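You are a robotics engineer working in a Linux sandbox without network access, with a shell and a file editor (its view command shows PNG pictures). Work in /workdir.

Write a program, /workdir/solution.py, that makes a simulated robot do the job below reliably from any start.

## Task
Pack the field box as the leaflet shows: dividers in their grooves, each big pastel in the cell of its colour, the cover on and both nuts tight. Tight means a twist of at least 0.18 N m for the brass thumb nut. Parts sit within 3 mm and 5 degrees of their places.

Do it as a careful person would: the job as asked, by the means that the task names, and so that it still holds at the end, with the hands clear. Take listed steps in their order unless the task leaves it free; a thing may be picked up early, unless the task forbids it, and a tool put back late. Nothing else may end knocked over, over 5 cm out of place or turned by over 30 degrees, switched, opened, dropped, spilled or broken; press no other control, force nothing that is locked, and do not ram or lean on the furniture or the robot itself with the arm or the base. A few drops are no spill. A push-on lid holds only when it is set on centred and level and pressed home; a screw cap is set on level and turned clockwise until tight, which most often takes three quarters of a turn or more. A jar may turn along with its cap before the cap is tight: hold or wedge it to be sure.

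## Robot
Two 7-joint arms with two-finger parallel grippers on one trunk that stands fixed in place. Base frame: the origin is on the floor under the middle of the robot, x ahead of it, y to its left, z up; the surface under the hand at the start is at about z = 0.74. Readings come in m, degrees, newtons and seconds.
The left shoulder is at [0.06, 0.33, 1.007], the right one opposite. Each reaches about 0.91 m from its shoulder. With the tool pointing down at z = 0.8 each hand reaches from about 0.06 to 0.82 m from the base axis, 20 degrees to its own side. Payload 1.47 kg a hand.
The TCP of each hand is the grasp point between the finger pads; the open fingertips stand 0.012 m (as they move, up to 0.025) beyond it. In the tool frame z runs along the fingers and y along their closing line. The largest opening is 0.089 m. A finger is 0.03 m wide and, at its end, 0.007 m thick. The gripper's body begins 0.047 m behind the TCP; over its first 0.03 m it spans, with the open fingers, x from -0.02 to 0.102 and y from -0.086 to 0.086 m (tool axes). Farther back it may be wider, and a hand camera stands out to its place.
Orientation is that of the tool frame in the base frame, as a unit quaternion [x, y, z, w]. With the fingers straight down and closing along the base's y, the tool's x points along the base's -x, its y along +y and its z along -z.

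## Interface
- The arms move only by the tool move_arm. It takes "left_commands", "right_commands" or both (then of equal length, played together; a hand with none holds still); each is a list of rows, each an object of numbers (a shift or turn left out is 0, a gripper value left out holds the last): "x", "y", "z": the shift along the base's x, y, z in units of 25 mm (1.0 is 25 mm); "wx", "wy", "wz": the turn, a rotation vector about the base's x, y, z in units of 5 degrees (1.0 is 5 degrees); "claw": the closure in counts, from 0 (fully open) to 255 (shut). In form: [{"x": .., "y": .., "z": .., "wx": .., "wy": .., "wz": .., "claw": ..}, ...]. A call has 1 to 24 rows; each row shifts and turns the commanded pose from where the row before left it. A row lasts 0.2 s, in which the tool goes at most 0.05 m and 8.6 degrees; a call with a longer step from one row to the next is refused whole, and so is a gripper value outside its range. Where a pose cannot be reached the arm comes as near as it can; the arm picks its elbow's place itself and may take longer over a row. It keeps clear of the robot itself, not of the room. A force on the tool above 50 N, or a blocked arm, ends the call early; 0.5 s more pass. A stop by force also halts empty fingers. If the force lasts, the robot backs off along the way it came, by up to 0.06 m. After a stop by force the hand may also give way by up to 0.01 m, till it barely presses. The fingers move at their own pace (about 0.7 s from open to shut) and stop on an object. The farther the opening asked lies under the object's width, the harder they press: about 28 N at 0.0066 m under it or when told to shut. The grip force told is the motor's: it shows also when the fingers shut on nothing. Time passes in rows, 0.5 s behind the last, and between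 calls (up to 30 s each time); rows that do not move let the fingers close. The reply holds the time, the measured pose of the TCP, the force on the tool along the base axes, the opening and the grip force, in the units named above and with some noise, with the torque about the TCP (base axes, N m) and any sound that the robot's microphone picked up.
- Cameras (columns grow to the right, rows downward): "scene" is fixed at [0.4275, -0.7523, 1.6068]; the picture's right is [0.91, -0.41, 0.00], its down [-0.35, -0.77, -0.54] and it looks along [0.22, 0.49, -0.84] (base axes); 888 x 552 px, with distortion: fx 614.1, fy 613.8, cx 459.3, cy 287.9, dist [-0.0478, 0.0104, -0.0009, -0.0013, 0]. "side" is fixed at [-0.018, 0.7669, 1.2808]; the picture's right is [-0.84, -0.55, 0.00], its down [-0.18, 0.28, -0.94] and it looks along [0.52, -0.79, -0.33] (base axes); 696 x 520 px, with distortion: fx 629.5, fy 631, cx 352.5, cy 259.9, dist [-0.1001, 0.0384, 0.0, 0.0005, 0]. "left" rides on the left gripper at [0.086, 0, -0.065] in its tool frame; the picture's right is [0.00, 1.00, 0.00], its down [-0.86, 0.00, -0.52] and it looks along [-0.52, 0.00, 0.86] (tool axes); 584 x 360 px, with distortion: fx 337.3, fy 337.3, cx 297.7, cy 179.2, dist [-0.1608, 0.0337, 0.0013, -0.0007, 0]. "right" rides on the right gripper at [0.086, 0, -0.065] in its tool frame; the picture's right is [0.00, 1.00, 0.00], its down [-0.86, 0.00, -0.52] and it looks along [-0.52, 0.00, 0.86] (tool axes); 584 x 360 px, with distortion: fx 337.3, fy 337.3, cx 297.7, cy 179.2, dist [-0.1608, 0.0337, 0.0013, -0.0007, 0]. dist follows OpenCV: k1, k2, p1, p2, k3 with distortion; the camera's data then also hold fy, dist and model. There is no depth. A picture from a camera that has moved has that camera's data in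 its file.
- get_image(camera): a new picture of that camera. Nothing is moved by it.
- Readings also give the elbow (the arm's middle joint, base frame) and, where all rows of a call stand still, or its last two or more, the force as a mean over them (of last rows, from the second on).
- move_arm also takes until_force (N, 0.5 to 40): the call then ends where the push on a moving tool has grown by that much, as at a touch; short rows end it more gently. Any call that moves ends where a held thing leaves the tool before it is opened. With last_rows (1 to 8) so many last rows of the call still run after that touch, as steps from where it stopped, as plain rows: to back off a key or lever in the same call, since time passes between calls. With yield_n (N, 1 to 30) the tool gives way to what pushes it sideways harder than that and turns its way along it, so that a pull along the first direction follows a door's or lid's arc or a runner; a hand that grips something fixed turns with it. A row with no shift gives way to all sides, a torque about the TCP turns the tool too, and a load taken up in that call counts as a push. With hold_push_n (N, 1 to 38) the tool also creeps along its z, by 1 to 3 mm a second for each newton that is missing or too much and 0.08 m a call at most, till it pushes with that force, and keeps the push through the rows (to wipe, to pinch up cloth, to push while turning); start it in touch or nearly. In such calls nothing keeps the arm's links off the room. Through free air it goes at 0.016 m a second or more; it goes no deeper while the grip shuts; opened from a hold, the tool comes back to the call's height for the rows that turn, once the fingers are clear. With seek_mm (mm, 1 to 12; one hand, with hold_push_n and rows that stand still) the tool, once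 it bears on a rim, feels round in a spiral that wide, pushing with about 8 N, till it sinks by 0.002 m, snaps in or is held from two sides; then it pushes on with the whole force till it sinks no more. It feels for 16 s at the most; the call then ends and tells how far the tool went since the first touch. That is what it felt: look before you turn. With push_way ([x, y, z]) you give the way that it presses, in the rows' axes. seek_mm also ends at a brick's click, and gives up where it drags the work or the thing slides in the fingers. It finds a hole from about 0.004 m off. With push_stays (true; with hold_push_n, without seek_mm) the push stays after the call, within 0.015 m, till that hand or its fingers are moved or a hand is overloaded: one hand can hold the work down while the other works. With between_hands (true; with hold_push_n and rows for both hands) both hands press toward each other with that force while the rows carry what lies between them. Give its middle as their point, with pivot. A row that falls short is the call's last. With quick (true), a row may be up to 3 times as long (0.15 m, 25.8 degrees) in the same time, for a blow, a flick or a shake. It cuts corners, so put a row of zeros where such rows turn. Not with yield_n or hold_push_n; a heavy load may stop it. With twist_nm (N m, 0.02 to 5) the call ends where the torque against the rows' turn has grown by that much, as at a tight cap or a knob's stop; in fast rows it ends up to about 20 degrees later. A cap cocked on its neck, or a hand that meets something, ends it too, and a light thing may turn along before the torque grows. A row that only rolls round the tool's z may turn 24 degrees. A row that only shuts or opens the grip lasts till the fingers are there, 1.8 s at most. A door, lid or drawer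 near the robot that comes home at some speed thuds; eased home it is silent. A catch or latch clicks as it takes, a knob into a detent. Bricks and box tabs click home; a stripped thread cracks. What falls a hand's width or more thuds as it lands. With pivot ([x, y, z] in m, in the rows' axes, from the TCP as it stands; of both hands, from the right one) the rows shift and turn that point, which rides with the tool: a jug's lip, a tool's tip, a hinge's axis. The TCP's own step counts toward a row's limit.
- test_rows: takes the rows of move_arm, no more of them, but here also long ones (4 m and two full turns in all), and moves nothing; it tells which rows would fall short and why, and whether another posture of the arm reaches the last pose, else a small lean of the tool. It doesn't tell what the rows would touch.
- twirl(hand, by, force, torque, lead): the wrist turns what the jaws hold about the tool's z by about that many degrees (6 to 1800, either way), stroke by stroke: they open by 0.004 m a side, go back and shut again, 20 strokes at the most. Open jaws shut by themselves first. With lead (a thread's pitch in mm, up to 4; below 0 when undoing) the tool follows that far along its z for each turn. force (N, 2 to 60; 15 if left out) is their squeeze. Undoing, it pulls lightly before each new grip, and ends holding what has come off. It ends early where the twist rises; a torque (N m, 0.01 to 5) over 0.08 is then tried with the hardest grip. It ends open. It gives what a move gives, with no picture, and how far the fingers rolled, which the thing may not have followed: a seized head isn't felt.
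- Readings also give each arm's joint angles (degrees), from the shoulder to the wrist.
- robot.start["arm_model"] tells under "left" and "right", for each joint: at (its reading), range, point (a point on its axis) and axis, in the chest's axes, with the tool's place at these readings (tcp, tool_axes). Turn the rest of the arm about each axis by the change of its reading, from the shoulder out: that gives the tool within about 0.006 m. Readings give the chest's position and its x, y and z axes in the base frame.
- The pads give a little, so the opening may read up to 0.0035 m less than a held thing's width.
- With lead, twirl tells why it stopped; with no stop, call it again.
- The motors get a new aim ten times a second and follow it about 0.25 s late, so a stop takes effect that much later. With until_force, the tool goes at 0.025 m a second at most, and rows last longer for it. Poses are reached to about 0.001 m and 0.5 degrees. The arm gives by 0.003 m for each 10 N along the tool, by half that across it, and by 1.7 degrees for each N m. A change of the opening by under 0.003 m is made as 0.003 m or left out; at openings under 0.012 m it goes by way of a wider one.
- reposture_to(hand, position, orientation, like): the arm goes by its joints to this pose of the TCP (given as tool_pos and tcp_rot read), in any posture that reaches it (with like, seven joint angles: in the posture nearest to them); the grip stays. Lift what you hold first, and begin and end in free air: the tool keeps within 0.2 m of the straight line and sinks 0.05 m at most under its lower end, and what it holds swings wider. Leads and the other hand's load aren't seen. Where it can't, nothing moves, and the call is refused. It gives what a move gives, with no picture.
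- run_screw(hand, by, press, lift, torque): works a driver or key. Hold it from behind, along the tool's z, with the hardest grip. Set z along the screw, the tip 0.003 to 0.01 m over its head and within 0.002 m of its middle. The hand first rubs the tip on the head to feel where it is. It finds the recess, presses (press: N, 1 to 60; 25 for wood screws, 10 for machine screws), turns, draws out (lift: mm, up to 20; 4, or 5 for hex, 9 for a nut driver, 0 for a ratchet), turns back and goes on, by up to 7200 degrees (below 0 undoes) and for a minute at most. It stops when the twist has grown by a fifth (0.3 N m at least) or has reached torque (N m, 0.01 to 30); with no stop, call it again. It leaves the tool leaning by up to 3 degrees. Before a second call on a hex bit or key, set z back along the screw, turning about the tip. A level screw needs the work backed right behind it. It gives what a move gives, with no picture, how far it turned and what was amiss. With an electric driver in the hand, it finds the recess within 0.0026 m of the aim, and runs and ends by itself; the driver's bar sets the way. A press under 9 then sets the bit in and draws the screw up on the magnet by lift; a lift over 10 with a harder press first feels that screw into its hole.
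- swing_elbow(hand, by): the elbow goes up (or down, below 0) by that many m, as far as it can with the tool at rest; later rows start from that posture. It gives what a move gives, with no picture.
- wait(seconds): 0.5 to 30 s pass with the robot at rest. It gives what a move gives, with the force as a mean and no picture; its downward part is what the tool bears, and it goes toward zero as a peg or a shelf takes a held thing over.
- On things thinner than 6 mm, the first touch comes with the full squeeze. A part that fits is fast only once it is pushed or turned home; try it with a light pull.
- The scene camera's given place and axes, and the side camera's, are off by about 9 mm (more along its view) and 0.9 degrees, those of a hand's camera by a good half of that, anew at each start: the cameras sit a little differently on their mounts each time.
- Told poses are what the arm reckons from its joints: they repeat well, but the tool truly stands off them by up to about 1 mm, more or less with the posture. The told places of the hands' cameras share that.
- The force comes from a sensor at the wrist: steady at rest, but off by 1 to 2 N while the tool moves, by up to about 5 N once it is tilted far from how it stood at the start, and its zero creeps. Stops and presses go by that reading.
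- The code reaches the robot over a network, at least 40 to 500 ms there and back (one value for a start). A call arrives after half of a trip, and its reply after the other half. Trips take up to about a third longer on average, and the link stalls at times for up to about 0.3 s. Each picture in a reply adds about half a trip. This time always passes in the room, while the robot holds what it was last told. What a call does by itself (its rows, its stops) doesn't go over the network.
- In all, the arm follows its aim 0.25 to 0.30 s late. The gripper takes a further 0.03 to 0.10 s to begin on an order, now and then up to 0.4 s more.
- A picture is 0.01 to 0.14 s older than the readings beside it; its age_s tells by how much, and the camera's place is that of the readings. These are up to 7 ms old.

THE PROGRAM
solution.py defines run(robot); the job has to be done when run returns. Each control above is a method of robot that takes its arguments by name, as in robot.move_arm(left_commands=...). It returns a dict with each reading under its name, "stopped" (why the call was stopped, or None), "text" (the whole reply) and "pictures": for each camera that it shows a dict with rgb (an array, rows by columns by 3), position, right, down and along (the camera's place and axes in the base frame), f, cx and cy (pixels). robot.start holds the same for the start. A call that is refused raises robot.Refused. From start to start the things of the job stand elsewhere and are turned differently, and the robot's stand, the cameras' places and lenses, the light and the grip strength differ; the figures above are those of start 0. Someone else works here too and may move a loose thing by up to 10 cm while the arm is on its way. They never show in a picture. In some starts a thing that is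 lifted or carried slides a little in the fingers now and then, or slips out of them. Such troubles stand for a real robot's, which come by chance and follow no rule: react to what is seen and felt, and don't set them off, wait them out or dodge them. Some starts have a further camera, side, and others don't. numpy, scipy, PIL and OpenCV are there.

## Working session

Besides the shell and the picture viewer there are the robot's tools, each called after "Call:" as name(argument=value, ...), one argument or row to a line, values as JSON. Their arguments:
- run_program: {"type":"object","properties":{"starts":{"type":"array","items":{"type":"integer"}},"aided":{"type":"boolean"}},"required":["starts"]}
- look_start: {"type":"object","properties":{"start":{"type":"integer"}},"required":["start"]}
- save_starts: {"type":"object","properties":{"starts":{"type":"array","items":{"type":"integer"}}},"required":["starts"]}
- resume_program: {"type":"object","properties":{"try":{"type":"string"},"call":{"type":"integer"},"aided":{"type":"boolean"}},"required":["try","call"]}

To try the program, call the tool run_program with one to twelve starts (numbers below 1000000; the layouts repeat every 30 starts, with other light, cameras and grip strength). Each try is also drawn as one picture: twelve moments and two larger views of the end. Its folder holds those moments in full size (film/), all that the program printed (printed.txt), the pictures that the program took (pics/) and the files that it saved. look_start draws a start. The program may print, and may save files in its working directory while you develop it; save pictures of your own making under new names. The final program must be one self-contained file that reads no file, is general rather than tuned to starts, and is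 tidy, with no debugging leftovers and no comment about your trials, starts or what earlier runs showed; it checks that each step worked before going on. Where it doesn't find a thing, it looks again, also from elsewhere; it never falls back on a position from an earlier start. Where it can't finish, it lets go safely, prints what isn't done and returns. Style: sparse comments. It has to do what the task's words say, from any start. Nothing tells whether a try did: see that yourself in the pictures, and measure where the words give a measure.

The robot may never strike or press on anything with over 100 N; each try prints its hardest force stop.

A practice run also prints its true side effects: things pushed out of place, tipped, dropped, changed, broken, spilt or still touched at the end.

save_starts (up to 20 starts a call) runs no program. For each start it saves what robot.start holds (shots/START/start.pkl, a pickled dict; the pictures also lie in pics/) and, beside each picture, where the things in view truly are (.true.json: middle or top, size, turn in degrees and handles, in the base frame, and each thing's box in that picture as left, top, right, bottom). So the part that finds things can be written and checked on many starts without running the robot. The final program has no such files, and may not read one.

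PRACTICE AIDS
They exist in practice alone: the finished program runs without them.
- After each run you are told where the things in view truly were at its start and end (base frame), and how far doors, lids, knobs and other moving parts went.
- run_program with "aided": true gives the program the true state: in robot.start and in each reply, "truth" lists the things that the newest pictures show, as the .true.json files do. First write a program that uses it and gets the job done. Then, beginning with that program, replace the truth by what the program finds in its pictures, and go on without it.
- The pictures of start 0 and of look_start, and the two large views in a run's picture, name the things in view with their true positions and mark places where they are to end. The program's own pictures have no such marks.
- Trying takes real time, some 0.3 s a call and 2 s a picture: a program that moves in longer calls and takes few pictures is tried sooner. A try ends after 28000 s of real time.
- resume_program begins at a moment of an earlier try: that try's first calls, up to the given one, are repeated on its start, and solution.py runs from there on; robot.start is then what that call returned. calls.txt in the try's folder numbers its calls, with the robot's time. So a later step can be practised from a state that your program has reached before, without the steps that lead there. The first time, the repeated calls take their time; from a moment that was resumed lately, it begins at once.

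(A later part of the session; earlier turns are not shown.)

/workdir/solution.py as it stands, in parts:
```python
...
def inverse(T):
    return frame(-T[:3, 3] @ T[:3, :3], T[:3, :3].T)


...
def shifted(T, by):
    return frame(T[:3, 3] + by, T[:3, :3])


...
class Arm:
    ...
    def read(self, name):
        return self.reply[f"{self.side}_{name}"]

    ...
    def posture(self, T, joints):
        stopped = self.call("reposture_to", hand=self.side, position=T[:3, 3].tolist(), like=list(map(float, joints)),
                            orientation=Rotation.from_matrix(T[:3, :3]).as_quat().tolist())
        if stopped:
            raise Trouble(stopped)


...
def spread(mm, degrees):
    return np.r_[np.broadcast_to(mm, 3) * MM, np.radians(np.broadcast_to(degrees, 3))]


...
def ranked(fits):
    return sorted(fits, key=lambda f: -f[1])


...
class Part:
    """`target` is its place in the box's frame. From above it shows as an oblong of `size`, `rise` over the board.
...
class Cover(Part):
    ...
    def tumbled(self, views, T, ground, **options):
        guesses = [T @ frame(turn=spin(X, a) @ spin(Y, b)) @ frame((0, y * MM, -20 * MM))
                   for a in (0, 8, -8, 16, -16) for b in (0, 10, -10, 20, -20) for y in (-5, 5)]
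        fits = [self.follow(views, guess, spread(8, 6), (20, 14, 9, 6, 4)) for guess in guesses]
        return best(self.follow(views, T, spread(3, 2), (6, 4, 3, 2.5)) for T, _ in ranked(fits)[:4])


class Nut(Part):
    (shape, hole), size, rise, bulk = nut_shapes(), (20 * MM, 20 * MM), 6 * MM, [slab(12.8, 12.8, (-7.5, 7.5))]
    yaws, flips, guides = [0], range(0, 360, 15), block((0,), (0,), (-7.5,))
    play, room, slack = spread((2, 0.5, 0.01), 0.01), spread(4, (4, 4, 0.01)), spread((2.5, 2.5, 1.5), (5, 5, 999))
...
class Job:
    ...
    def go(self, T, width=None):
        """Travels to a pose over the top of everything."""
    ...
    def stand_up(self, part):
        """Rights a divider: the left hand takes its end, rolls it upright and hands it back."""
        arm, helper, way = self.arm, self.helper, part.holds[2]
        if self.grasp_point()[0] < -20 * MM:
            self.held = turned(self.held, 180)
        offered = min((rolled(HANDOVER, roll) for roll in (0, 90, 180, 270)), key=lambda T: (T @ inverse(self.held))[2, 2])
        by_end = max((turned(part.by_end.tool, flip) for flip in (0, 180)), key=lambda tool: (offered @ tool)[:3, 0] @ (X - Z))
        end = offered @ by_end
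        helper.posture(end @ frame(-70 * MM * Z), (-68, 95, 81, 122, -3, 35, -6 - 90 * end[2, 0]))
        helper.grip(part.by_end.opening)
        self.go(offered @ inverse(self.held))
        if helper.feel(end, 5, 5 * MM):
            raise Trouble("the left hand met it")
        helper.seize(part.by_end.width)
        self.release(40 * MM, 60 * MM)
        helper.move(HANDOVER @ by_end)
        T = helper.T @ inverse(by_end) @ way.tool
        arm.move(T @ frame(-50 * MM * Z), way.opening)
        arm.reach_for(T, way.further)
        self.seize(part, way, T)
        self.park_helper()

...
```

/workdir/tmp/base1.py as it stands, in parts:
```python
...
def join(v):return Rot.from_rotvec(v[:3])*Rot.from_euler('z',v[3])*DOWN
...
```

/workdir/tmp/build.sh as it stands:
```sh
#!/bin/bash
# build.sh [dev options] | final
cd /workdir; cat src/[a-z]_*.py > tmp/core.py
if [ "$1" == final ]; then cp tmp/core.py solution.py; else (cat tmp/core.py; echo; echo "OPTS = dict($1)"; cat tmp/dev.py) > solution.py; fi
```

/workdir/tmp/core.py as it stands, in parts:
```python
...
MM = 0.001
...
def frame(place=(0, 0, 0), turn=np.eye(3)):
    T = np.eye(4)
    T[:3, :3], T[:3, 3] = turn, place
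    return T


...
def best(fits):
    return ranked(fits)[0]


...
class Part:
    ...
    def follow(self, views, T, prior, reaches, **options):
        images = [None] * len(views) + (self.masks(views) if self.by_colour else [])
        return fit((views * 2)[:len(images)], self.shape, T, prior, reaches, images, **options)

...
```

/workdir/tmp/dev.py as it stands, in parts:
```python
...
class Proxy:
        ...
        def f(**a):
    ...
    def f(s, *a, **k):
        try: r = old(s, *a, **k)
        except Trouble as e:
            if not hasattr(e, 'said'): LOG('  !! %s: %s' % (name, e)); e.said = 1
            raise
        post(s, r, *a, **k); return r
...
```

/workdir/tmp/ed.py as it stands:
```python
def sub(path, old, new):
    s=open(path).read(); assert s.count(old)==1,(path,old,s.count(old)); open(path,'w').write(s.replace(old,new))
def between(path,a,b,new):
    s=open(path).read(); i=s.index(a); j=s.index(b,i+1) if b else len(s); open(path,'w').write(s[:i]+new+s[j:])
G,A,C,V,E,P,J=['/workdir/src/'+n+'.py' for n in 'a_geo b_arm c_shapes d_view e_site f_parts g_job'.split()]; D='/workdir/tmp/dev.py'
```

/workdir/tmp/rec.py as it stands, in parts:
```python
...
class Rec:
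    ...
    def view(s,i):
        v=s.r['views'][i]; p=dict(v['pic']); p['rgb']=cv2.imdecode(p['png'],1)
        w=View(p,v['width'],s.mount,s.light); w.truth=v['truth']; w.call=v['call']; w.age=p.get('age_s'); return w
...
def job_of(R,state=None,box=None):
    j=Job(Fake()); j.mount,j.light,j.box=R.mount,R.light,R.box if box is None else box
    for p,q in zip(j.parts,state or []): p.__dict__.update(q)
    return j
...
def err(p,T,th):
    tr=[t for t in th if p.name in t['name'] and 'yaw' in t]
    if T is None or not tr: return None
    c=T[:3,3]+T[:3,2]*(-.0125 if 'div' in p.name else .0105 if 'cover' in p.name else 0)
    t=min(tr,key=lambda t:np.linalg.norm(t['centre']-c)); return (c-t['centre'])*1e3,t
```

```bash
cd /workdir; grep -n "== cover" -A75 runs/032_start99/log.txt | head -110 | cut -c1-170
```

```text
219:== cover call 578 t=1024 real=1891
220-  located cover (741.6 54.6 757.4 y-0.1 p-0.1 t0.1)  ERR(0.6 -0.4 0.9 y-0.1 tilt0)
221-  chose 0.00 [738.9 54.6 779.2|-0.1 -21.9 -0.1] rel [-2.7 0.0 21.8|0.0 -22.0 0.0] (0.08, 0.089, True, 0.0) [37 61 -3 49 -8 48 41]
222-    588 r grip 0.0 -> 79.9 F [-1.0, -1.1, 1.8] z 780.0
223-   held [-1.9 -0.7 -1.0|-0.6 -0.3 -0.1] 0.38  ERR(-1.7 -1.6 11.7 y-0.4 tilt0)
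224-    598 steered [-0.1 -0.2 -0.1 -0.2] 835.7
225-    601 r feel [730.3 -201.5 826.2|0.2 -21.5 -0.0] e [-0.1 -0.3 16.5] [-0.2 -0.  -0. ] F [0.1, -0.1, -0.8] w 79.9 TOUCH 
226-    614 steered [-0.7 -0.6  0.5 -0.6] 827.4
227-    615 r feel [730.4 -201.4 826.3|0.3 -21.7 -0.4] e [0.2 0.3 3.1] [-0.  -0.2 -0. ] F [0.1, 0.5, -1.5] w 79.9 TOUCH 
228-    620 steered [-0.1  0.2 -0.1  0.2] 828.0
229-    621 r feel [730.7 -200.3 825.9|0.3 -21.6 0.0] e [0.3 0.  2.7] [-0.1 -0.  -0. ] F [-0.2, 0.4, -0.7] w 79.9 TOUCH 
230-    625 steered [-0.2 -0.   0.1 -0. ] 828.2
231-    626 r feel [730.6 -201.3 826.7|0.7 -21.6 -0.1] e [-0.1  0.2  3.5] [0. 0. 0.] F [0.3, 0.5, -0.8] w 79.9 TOUCH 
232-    630 steered [-0.2  0.  -0.   0. ] 828.2
233-    631 r feel [730.2 -201.4 826.5|0.6 -21.5 -0.1] e [ 0.4 -0.4  3.3] [-0.2  0.1 -0. ] F [0.3, 0.2, -0.9] w 79.9 TOUCH 
234-    635 steered [-0.2  0.2  0.   0.2] 828.5
235-    636 r feel [730.7 -200.5 826.6|0.6 -21.3 0.1] e [-0.3 -0.1  3.4] [-0.  -0.   0.2] F [-0.6, 0.3, -1.7] w 79.9 TOUCH 
236-    649 steered [ 0.3  0.5 -0.2  0.5] 827.6
237-    650 r feel [730.7 -200.5 826.4|0.4 -21.2 0.1] e [-0.1 -0.2  3.2] [-0.2 -0.1 -0. ] F [-0.4, 0.2, -0.8] w 79.9 TOUCH 
238-    653 steered [ 0.3 -0.2 -0.2 -0.2] 828.2
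239-    654 r feel [729.8 -201.9 825.8|0.5 -21.4 0.2] e [0.  0.1 2.6] [-0.1  0.1  0.1] F [-0.4, 0.3, -0.5] w 79.9 TOUCH 
240-    659 steered [ 0.  0. -0.  0.] 828.5
241-    660 r feel [729.2 -200.0 826.1|0.5 -21.6 0.2] e [-0.5  0.4  2.9] [-0.2 -0.1  0.2] F [0.1, 0.3, -1.1] w 79.9 TOUCH 
242-    673 steered [-0.7 -0.3  0.2 -0.3] 828.4
243-    674 r feel [729.8 -201.4 826.8|0.7 -21.4 -0.5] e [0.3 0.  3.6] [-0.1  0.  -0.1] F [0.4, 0.2, -0.9] w 79.9 TOUCH 
244-  !! put_cover: it does not go on
245-    680 r feel [740.4 54.3 792.1|0.3 -21.5 0.0] e [-0.6 -0.7 13.1] [-0.2 -0.1 -0. ] F [0.7, 0.6, -0.7] w 79.9 TOUCH 
246-    681 r grip 89.0 -> 88.8 F [0.0, 0.5, 0.1] z 792.9
247:== cover call 683 t=1158 real=2192
248-   sight cover strayed 2 views to 125 r 0.03 (742.9 54.2 757.5 y-0.2 p-0.0 t0.0)  ERR(0.9 -0.8 1.0 y-0.2 tilt0) cpu 6
249-  located cover (742.9 54.2 757.5 y-0.2 p-0.0 t0.0)  ERR(0.9 -0.8 1.0 y-0.2 tilt0)
250-  chose 0.00 [740.2 54.2 779.2|-0.1 -22.0 -0.2] rel [-2.7 0.0 21.8|0.0 -22.0 0.0] (0.08, 0.089, True, 0.0) [37 59 -3 49 -7 49 40]
251-    693 r grip 0.0 -> 79.9 F [-0.2, -0.3, 0.2] z 779.1
252-   held [-0.2 0.1 0.5|-0.1 -0.2 0.1] 0.75  ERR(0.8 -0.9 0.6 y-0.0 tilt0)
253-    701 steered [ 0.1 -0.3 -0.  -0.3] 833.1
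254-    704 r feel [728.5 -201.4 812.7|-0.0 -21.8 -0.1] e [0.1 0.3 5.4] [-0.  -0.1 -0. ] F [0.5, 0.8, 0.7] w 79.9 TOUCH 
255-    705 r grip 88.7 -> 88.8 F [0.3, 0.3, 0.2] z 812.6
256-  in place cover True [0.6 -0.3 -0.0|-0.2 0.5 0.0] 0.78  OFF(0.0 -1.0 10.5 y0) ERR(0.9 -0.7 0.6 y-0.1 tilt0)
257-== nut call 711 t=1205 real=2266
258-  located nut (460.0 39.0 748.2 y0.0 p-0.0 t0.0)  ERR(1.0 -0.0 1.2 y-25.0 tilt0)
259-  chose 0.00 [460.0 39.0 768.8|-0.0 0.0 45.0] rel [0.0 0.0 20.6|0.0 0.0 0.0] (0.025500000000000002, 0.038, True, 0.0) [ 45  24   6 106 -17  42  63]
260-    721 r grip 0.0 -> 24.4 F [0.0, 0.4, 0.1] z 769.3
261-   held [0.2 -0.1 -0.0|0.0 0.0 0.0] 0.91  ERR(0.4 -0.9 0.9 y20.8 tilt0)
262-   stud [1.0 0.5 -0.0|0.0 0.0 0.0] 0.97
263-    737 steered [0.2 0.2] 834.4
264-    740 r feel [731.8 -300.7 826.3|-0.0 -0.2 -15.2] e [ 0.   0.1 11.6] [0.  0.1 0. ] F [-0.3, -0.1, 0.1] w 24.1 TOUCH 
265-    741 r grip 38.0 -> 38.5 F [0.2, 0.0, 0.1] z 826.4
266-      744 twirl None t=1300 [0.7309, -0.3001, 0.8259] [ 3 49 -1 66  0 64 18] ['fingers rolled: 720.0', 'strokes: 6']
267-      746 twirl None t=1352 [0.7308, -0.3006, 0.8226] [ 2 50  0 66  0 64 17] ['fingers rolled: 720.0', 'strokes: 6']
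268-      748 twirl None t=1404 [0.7306, -0.3004, 0.8205] [ 3 49  0 67  0 63 18] ['fingers rolled: 720.0', 'strokes: 6']
269-      750 twirl the twist at the wrist rose to the torque asked for t=1417 [0.732, -0.3008, 0.8222] [ 4 49 -3 67  2 62 29] ['fingers rolled: 10.0', 'strokes: 2']
270-    751 r grip 34.0 -> 34.4 F [0.2, 0.0, 0.1] z 822.2
271-  in place nut True [-0.9 0.5 0.8|-0.2 0.3 -0.0] 0.90  OFF(-2.0 0.5 0.0 y38) ERR(1.1 -1.5 1.4 y-38.1 tilt0)
272-== nut call 756 t=1425 real=2799
273-  located nut (502.0 -201.7 751.9 y2.7 p-89.1 t90.9)  ERR(1.0 -0.7 -0.1 y0.7 tilt90)
274-  chose 14.48 [489.8 -202.3 769.9|0.3 -6.9 2.7] rel [18.2 0.0 12.0|0.0 84.0 0.0] (0.025500000000000002, 0.038, False, 0.0) [ 14   4  11 136 -11  28  32]
275-    766 r grip 0.0 -> 24.1 F [0.0, 0.1, 0.5] z 769.4
276-    771 r feel [543.1 -201.8 784.0|28.7 0.0 -90.0] e [-0.2 -0.3  2.3] [-0.  0. -0.] F [0.3, 0.3, 0.6] w 24.1 TOUCH 
277-    772 r grip 38.0 -> 38.5 F [0.4, 0.2, 0.5] z 784.0
278-== nut call 773 t=1456 real=2848
279-   sight nut strayed 2 views to 140 r 0.03 (543.2 -211.9 759.1 y0.0 p-0.0 t0.0)  ERR(1.2 -0.9 1.1 y-22.0 tilt0) cpu 1
280-  located nut (543.2 -211.9 759.1 y0.0 p-0.0 t0.0)  ERR(1.2 -0.9 1.1 y-22.0 tilt0)
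281-  chose 0.00 [543.2 -211.9 779.8|-0.0 0.0 15.0] rel [0.0 0.0 20.6|0.0 0.0 0.0] (0.025500000000000002, 0.038, True, 0.0) [-12   0  23 137  18  41 -91]
282-    784 r grip 0.0 -> 25.5 F [0.2, 0.2, 0.2] z 780.3
283-   held [-0.1 -0.1 -0.0|0.0 -0.0 -0.0] 0.93  ERR(0.9 -1.7 2.2 y-7.2 tilt0)
284-   stud [0.7 0.1 -0.0|-0.0 0.0 0.0] 0.91
285-    791 steered [ 0.2 -0.1] 835.0
286-    794 r feel [731.9 -101.2 826.5|-0.1 0.5 -0.1] e [-0.1 -0.1 11.8] [-0.1  0.1  0. ] F [-0.6, 0.1, 0.6] w 25.5 TOUCH 
287-    795 r grip 38.0 -> 38.9 F [0.2, 0.1, 0.4] z 826.6
288-      798 twirl None t=1545 [0.7312, -0.1007, 0.8252] [17 59  3 49 -3 70 21] ['fingers rolled: 720.0', 'strokes: 6']
289-      800 twirl None t=1597 [0.7306, -0.1004, 0.8226] [17 63  2 42 -2 74 19] ['fingers rolled: 720.0', 'strokes: 6']
290-      802 twirl None t=1648 [0.7304, -0.1003, 0.8204] [18 62  1 45 -2 72 20] ['fingers rolled: 720.0', 'strokes: 6']
291-      804 twirl the twist at the wrist rose to the torque asked for t=1662 [0.7319, -0.1012, 0.8213] [19 62 -1 44  1 73 43] ['fingers rolled: 20.0', 'strokes: 2']
292-    805 r grip 34.0 -> 34.4 F [0.3, 0.3, -0.1] z 821.3
293-  in place nut True [-1.1 0.6 0.8|-0.6 -0.8 0.0] 0.85  OFF(-1.7 -1.1 0.0 y-3) ERR(0.9 -0.7 1.4 y2.9 tilt0)
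294-END t=1669 cpu=200 []
```

```bash
cd /workdir; grep -n -B22 -A32 "no way there" runs/032_start108/log.txt | cut -c1-190 | head -100; grep -n -B8 -A12 "did not close" runs/032_start107/log.txt | cut -c1-190
```

```text
29-  in place short divider True [1.0 0.1 -0.7|0.0 -0.1 -0.2] 0.90  OFF(1.0 0.0 -13.5 y0) ERR(0.1 0.6 -0.9 y-0.1 tilt0)
30-== short divider call 107 t=203 real=576
31-  located short divider (613.2 10.8 775.0 y90.1 p0.0 t0.0)  ERR(0.2 0.8 -0.5 y0.1 tilt0)
32-  chose 0.00 [613.1 36.8 785.9|0.0 0.0 90.1] rel [26.0 0.0 11.0|0.0 0.0 0.0] (0.004, 0.02, True, 0.0) [  5  26  29 104  -3  45 -56]
33-    117 r grip 0.0 -> 4.1 F [-0.3, -0.1, 0.3] z 786.0
34-      119 STOP stopped in row 5 (right hand): the held thing left the tool; the commanded pose is now the measured one
35-  !! move: it slipped out of the fingers
36-== short divider call 120 t=221 real=603
37-   sight short divider strayed 3 views to 29 r 0.17 (587.2 13.8 753.4 y92.4 p-0.9 t111.7)  ERR(0.8 0.4 -1.0 y0.4 tilt114) cpu 13
38-   sight short divider strayed 2 views to 31 r 0.03 (587.1 13.3 752.6 y92.4 p-1.0 t112.3)  ERR(0.7 -0.2 -1.6 y0.4 tilt114) cpu 4
39-  located short divider (587.1 13.3 752.6 y92.4 p-1.0 t112.3)  ERR(0.7 -0.2 -1.6 y0.4 tilt114)
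40-  chose 5.50 [595.0 26.1 782.1|-0.7 -7.3 92.4] rel [12.0 -24.3 -19.0|105.0 0.0 0.0] (0.025, 0.04, False, 0.003) [  2  25  33 111  -4  41 -56]
41-    136 r grip 0.0 -> 4.1 F [-5.2, -1.9, 9.3] z 784.6
42-    137 r grip 40.0 -> 40.0 F [-0.1, 0.0, -0.3] z 784.6
43-  !! take: the fingers did not close on it
44-    138 r move [594.6 25.6 844.0|-0.8 -7.2 92.5] e [ 0.4 -1.3 -5.3] [-0.4 -0.1  0.5] F [-0.4, -0.2, -0.1] w 40.0  [ 18  38  21  87 -22  53 -44]
45-== short divider call 138 t=267 real=678
46-   sight short divider strayed 2 views to 34 r 0.03 (596.2 14.0 751.5 y92.0 p0.1 t87.7)  ERR(-0.3 0.5 -2.0 y0.0 tilt90) cpu 7
47-  located short divider (596.2 14.0 751.5 y92.0 p0.1 t87.7)  ERR(-0.3 0.5 -2.0 y0.0 tilt90)
48-  chose 5.35 [580.4 79.4 776.2|0.1 -2.3 92.0] rel [66.0 25.1 -12.5|-90.0 -0.0 0.0] (0.025, 0.04, False, 0.003) [  1  25  33 110  -5  41 -56]
49-    148 r feel [580.6 79.6 775.7|0.4 -2.3 91.6] e [0.1 0.2 2.5] [ 0.2  0.  -0.4] F [-0.7, -0.2, 0.7] w 40.9 TOUCH 
50-    150 r grip 0.0 -> 25.2 F [-0.5, -0.1, -0.1] z 776.7
51:  !! stand_up: it found no way there; nothing moved
52-    156 r feel [629.2 -85.8 776.6|-2.5 -0.3 -0.1] e [0.1 0.2 2.2] [-0.2 -0.1 -0.1] F [-0.5, -0.2, 0.1] w 25.2 TOUCH 
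53-    157 r grip 40.0 -> 40.0 F [-0.4, -0.2, -0.1] z 776.6
54-== short divider call 159 t=306 real=742
55-   sight short divider strayed 2 views to 37 r 0.03 (562.9 -99.1 751.8 y0.1 p0.0 t88.2)  ERR(-0.1 0.4 -1.6 y0.1 tilt90) cpu 3
56-  located short divider (562.9 -99.1 751.8 y0.1 p0.0 t88.2)  ERR(-0.1 0.4 -1.6 y0.1 tilt90)
57-  chose 4.00 [574.9 -85.8 776.5|-1.8 -0.0 0.1] rel [12.0 25.1 -12.5|-90.0 -0.0 0.0] (0.025, 0.04, False, 0.003) [ 28  22   4 111 -13  37  43]
58-    168 r feel [575.7 -85.9 775.5|-1.8 -0.0 0.0] e [ 0.8 -0.   2. ] [-0.  -0.  -0.1] F [0.3, 0.5, 0.6] w 40.3 TOUCH 
59-    170 r grip 0.0 -> 24.9 F [-0.1, 0.4, 0.0] z 776.7
60-      172 reposture_to None t=328 [0.5696, 0.1002, 0.9281] [-65  94  82 117  -1  37  -8] []
61-    173 l grip 40.0 -> 40.3 F [0.0, -0.6, -0.9] z 927.6
62-    176 l feel [569.7 30.4 927.7|-89.7 -0.1 -0.3] e [-0.3 -0.2  0.2] [ 0.3 -0.4  0.1] F [0.0, -0.5, -0.7] w 40.3  
63-    177 l grip 0.0 -> 4.1 F [-0.5, -0.6, 0.2] z 927.9
64-    178 r grip 40.0 -> 40.0 F [0.1, -0.1, 0.2] z 953.0
65-    180 l move [569.8 30.1 927.7|-89.9 0.0 90.3] e [-0.2 -0.5  0.2] [ 0.1  0.3 -0. ] F [-0.3, -0.3, -0.8] w 4.1  [-52  76  76 115  34  33  58]
66-    184 r grip 0.0 -> 4.1 F [-0.1, 0.0, -0.2] z 951.5
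67-    185 l grip 30.1 -> 29.9 F [-0.2, -0.4, -0.8] z 927.8
68-    186 l move [569.4 100.3 927.8|-89.9 0.2 90.1] e [-0.5  0.1 -0.1] [0. 0. 0.] F [-0.1, -0.4, -0.4] w 29.9  [-61  74  75 116  31  42  60]
69-    187 l move [569.5 100.2 929.9|-89.9 0.0 90.3] e [ 0.1 -0.1 -0.1] [0.  0.1 0.1] F [0.0, -0.4, -0.7] w 29.9  [-61  74  75 116  31  42  60]
70-      188 reposture_to None t=359 [0.3499, 0.3999, 0.9998] [ 15 -39 -23 142 -15  74   1] []
71-    191 r feel [762.0 -339.7 820.4|-0.1 -3.9 0.1] e [ 1.5  0.4 18.6] [ 0.  -0.1  0. ] F [-0.4, 0.4, 1.0] w 4.1 TOUCH 
72-   squared [-0.0 0.0 -0.6|-0.0 0.1 0.0]
73-   held [-0.1 -0.0 0.0|0.0 -0.0 0.1] 0.97  ERR(-0.3 0.8 -2.2 y0.2 tilt0)
74-    206 steered [ 0.1 -0.   0.1 -0. ] 822.1
75-    210 r feel [756.0 -249.7 794.2|0.3 -3.9 0.0] e [ 0.4 -0.1  3.5] [0. 0. 0.] F [-0.2, 0.1, 0.4] w 4.1 TOUCH 
76-    211 r feel [756.1 -249.7 794.2|0.3 -4.0 0.0] e [0.1 0.  9. ] [-0.  -0.1 -0. ] F [-0.1, 0.1, 0.4] w 4.1 TOUCH 
77-    212 r grip 14.0 -> 13.9 F [-0.4, 0.2, -0.1] z 794.1
78-  in place short divider True [1.0 0.0 -0.7|0.0 0.0 -0.0] 0.89  OFF(1.0 0.0 -13.5 y0) ERR(0.6 0.7 -0.8 y0.1 tilt0)
79-== short divider call 218 t=400 real=928
80-   sight green pastel  2 views to 43 r 0.085 None  cpu 0
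81-   sight blue pastel  2 views to 43 r 0.085 None  cpu 0
82-  located short divider (568.6 -509.3 775.2 y90.1 p0.0 t0.0)  ERR(0.6 0.7 -0.3 y0.1 tilt0)
83-  chose 0.00 [568.7 -535.3 786.2|0.0 -0.0 -89.9] rel [26.0 0.0 11.0|0.0 0.0 0.0] (0.004, 0.02, True, 0.0) [  2  30 -18  94  -3  53  78]
213-      547 twirl the twist at the wrist rose to the torque asked for t=1056 [0.6802, -0.3992, 0.8208] [-1 38 -6 86  5 54 29] ['fingers rolled: 1.0', 'strokes: 2']
214-    548 r grip 34.0 -> 34.5 F [0.0, 0.2, 0.0] z 820.8
215-  in place nut True [-0.1 -0.5 0.8|-0.3 1.0 0.0] 0.89  OFF(0.0 -0.8 -0.0 y28) ERR(-0.7 0.5 0.0 y-28.0 tilt0)
216-== nut call 553 t=1064 real=2196
217-  located nut (508.0 -316.7 757.8 y-0.0 p-0.0 t0.0)  ERR(-0.0 0.3 -0.2 y9.0 tilt0)
218-  chose 0.00 [508.0 -316.7 778.4|-0.0 0.0 -0.0] rel [0.0 0.0 20.6|0.0 0.0 0.0] (0.025500000000000002, 0.038, True, 0.0) [  1   0   9 142  -4  26  14]
219-    563 r grip 0.0 -> 0.0 F [-0.2, 0.5, 0.1] z 778.1
220-    564 r grip 38.1 -> 38.1 F [-0.3, 0.6, 0.4] z 778.1
221:  !! take: the fingers did not close on it
222-== nut call 565 t=1084 real=2219
223-   sight nut  2 views to 112 r 0.03 None  cpu 0
224-  located nut (506.2 -393.8 758.0 y0.0 p-0.0 t0.0)  ERR(0.2 0.2 -0.0 y10.0 tilt0)
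225-  chose 0.00 [506.2 -393.8 778.6|-0.0 0.0 -15.0] rel [0.0 0.0 20.6|0.0 0.0 0.0] (0.025500000000000002, 0.038, True, 0.0) [ -3  -2   4 144   0  26   1]
226-    579 r grip 0.0 -> 25.5 F [-0.1, -0.2, 0.5] z 779.2
227-   held [-0.3 0.0 0.0|-0.0 0.0 -0.0] 0.95  ERR(0.1 -0.1 -1.2 y-5.7 tilt1)
228-   stud [0.0 -0.9 -0.0|0.0 0.0 -0.0] 0.88
229-    594 steered [-0.2  0.3] 833.8
230-    597 r feel [680.7 -200.6 824.8|0.0 0.3 -15.1] e [ 0.   0.4 11.3] [0.  0.  0.1] F [-0.9, 0.3, 0.9] w 25.5 TOUCH 
231-    598 r grip 38.0 -> 37.5 F [-0.2, 0.1, 0.6] z 824.8
232-      601 twirl None t=1184 [0.681, -0.2008, 0.8244] [11 40  0 83 -1 55 28] ['fingers rolled: 720.0', 'strokes: 6']
233-      603 twirl None t=1236 [0.6801, -0.2005, 0.8216] [11 40  0 82  0 56 26] ['fingers rolled: 720.0', 'strokes: 6']
```

```bash
cd /workdir/tmp; cat > w10.py <<'E'
from rec import *
import glob
for d in sorted(glob.glob('/workdir/runs/0[23]*')):
    run=os.path.basename(d)
    if run<'020': continue
    try: R=Rec(run)
    except Exception: continue
    j=job_of(R); p=j.cover
    for e in R.events:
        if e['kind']=='held' and e['name']=='cover':
            v=R.view(e['view']); T=e['T']
            fits=[p.follow([v],T@frame((x*MM,0,z*MM)),p.play,(14,9,6,4,3,2.5)) for x,z in ((0,0),(0,-6),(0,-12),(8,0),(-8,0))]
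            S,q=best(fits); S2,q2=p.follow([v],S,p.play,(6,4,3,2.5))
            print(run,' '.join('%.2f'%f[1] for f in fits),'|',np.round(err(p,T,v.truth)[0],1),np.round(err(p,S,v.truth)[0],1),np.round(err(p,S2,v.truth)[0],1),'%.2f'%q2)
E
python w10.py; cd ..; grep -h "held" runs/0[23]*/log.txt | awk '{for(i=1;i<=NF;i++) if($i~/^ERR/){s=$i" "$(i+1)" "$(i+2); gsub(/ERR\(/,"",s); split(s,a," "); if(a[1]*a[1]+a[2]*a[2]>6||a[3]*a[3]>9) print}}' | cut -c1-130 | head -40
```

```text
020_start3 0.70 0.70 0.41 0.48 0.40 | [ 1.1 -0.6 -0.3] [ 0.5 -0.5 -0.3] [ 0.5 -0.5 -0.3] 0.71
027_start11 0.72 0.54 0.30 0.32 0.29 | [ 0.7 -0.4 -0.9] [ 0.9 -0.4 -1. ] [ 0.9 -0.4 -1. ] 0.72
027_start12 0.77 0.58 0.38 0.60 0.38 | [ 0.5  0.  -0.4] [ 0.2 -0.1 -0.7] [ 0.2 -0.1 -0.7] 0.77
027_start13 0.70 0.57 0.41 0.55 0.34 | [ 1.5  0.4 -0.3] [1.1 1.1 0.1] [1.1 1.2 0.1] 0.71
027_start14 0.80 0.44 0.34 0.47 0.21 | [0.9 0.1 0.5] [0.6 0.2 0.3] [0.6 0.3 0.3] 0.79
031_start45 0.76 0.53 0.37 0.56 0.39 | [-0.1 -0.6 -0.8] [-0.9 -0.6 -0.6] [-0.9 -0.6 -0.6] 0.76
031_start49 0.79 0.53 0.38 0.49 0.39 | [ 0.8 -0.1 -0.1] [ 0.3  0.2 -0.4] [ 0.3  0.2 -0.4] 0.79
031_start50 0.74 0.53 0.38 0.55 0.38 | [1.  0.2 0.7] [1.  0.4 0.8] [1.  0.4 0.7] 0.74
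032_start106 0.78 0.57 0.40 0.60 0.41 | [0.2 0.6 0. ] [-0.3  0.8 -0.1] [-0.3  0.8 -0.1] 0.78
032_start107 0.70 0.56 0.39 0.35 0.30 | [ 1.7  0.6 -0.4] [ 1.1  1.1 -0.3] [ 1.1  1.1 -0.3] 0.71
032_start108 0.76 0.64 0.44 0.31 0.28 | [ 1.   0.5 -0.5] [ 0.6  0.5 -1. ] [ 0.6  0.4 -1. ] 0.76
032_start112 0.78 0.54 0.36 0.38 0.42 | [ 0.4 -0.1 -0.6] [-0.   0.3 -0.3] [-0.   0.4 -0.3] 0.77
032_start115 0.73 0.58 0.38 0.51 0.28 | [ 1.  -1.1  0.2] [ 0.9 -1.3  0.2] [ 0.9 -1.3  0.2] 0.73
032_start118 0.76 0.59 0.42 0.28 0.24 | [ 1.6 -1.1 -0.6] [ 1.4 -1.3 -0.7] [ 1.4 -1.3 -0.7] 0.76
032_start119 0.77 0.55 0.35 0.59 0.41 | [ 0.8 -0.7 -0.6] [ 0.3 -0.5 -0.7] [ 0.3 -0.4 -0.7] 0.77
032_start99 0.43 0.69 0.69 0.47 0.18 | [-1.7 -1.6 11.7] [ 0.1 -1.2  0.9] [ 0.1 -0.9  0.9] 0.71
032_start99 0.75 0.53 0.38 0.60 0.42 | [ 0.8 -0.9  0.6] [ 0.6 -0.7  0.7] [ 0.6 -0.7  0.7] 0.75
   held [0.0 0.1 0.0|-0.0 -0.0 -0.1] 0.80  ERR(2.4 -0.6 0.1 y0.2 tilt1)
   held [3.3 -0.2 0.0|-0.1 -0.0 -0.0] 0.74  ERR(4.0 -0.6 -2.5 y0.3 tilt4)
   held [0.0 0.0 0.0|-0.0 -0.0 -0.0] 0.78  ERR(1.4 -0.1 -3.6 y0.1 tilt4)
   held [0.1 0.2 -0.0|0.0 -0.0 0.0] 0.64  ERR(0.3 -0.1 -8.4 y-0.1 tilt0)
   held [0.6 -0.3 -0.0|0.1 -0.0 0.1] 0.76  ERR(1.0 -1.1 -4.8 y0.2 tilt4)
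   held [-0.4 0.2 0.0|-0.0 -0.0 -0.2] 0.70  ERR(-1.4 0.4 -9.0 y-0.2 tilt0)
   held [-0.7 0.3 0.0|0.0 0.0 -0.2] 0.67  ERR(-1.5 0.4 -9.3 y-0.2 tilt0)
   held [-0.3 0.2 0.0|-0.0 -0.0 -0.2] 0.62  ERR(-2.0 0.3 -9.1 y0.1 tilt0)
   held [-4.1 0.1 -0.0|-0.0 -0.0 -0.1] 0.61  ERR(-4.0 0.4 -10.2 y0.0 tilt0)
   held [0.2 0.0 -0.0|-0.0 -0.0 -0.1] 0.77  ERR(-0.4 -0.1 -9.2 y-0.1 tilt0)
   held [0.2 0.1 -0.0|-0.0 -0.0 -0.1] 0.67  ERR(-0.6 0.1 -9.2 y0.2 tilt0)
   held [0.0 0.1 -0.0|-0.0 -0.0 -0.0] 0.69  ERR(-1.1 -0.3 -9.2 y-0.0 tilt0)
   held [-0.2 0.1 0.0|-0.0 0.0 -0.2] 0.77  ERR(0.1 -0.1 -9.2 y-0.1 tilt0)
   held [0.6 0.2 -0.0|0.0 -0.0 -0.1] 0.86  ERR(0.0 0.9 -10.7 y-0.3 tilt1)
   held [4.0 0.1 0.0|0.0 -0.0 0.0] 0.67  ERR(3.6 0.1 -0.9 y-0.1 tilt0)
   held [-0.2 0.1 0.0|0.0 -0.0 -0.0] 0.64  ERR(3.9 0.5 -1.6 y-0.1 tilt0)
   held [3.7 0.0 0.0|0.0 -0.0 -0.0] 0.74  ERR(2.8 0.7 -1.4 y-0.4 tilt0)
   held [-0.2 0.0 -0.0|0.0 0.0 -0.0] 0.71  ERR(0.1 -0.0 -4.4 y21.1 tilt179)
   held [-1.9 -0.7 -1.0|-0.6 -0.3 -0.1] 0.38  ERR(-1.7 -1.6 11.7 y-0.4 tilt0)
```

```bash
cd /workdir/tmp; cat > e24.py <<'E'
from ed import *
sub(P,'''        return best(self.follow(views, T, spread(3, 2), (6, 4, 3, 2.5)) for T, _ in ranked(fits)[:4])
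''','''        return best(self.follow(views, T, spread(3, 2), (6, 4, 3, 2.5)) for T, _ in ranked(fits)[:4])

    def in_hand(self, view, T):
        slides = ((0, 0), (0, -6), (0, -12), (0, -18), (8, 0), (-8, 0))
        return best(Part.in_hand(self, view, T @ frame((x * MM, 0, z * MM))) for x, z in slides)
''')
sub(J,'''        helper.posture(end @ frame(-70 * MM * Z)''','''        self.go(shifted(offered, -0.1 * Y) @ inverse(self.held))
        helper.posture(end @ frame(-70 * MM * Z)''')
E
python e24.py; cd ..; bash tmp/build.sh "limit=7000"; python -c "import ast;ast.parse(open('solution.py').read())"
```

```text
(no output)
```

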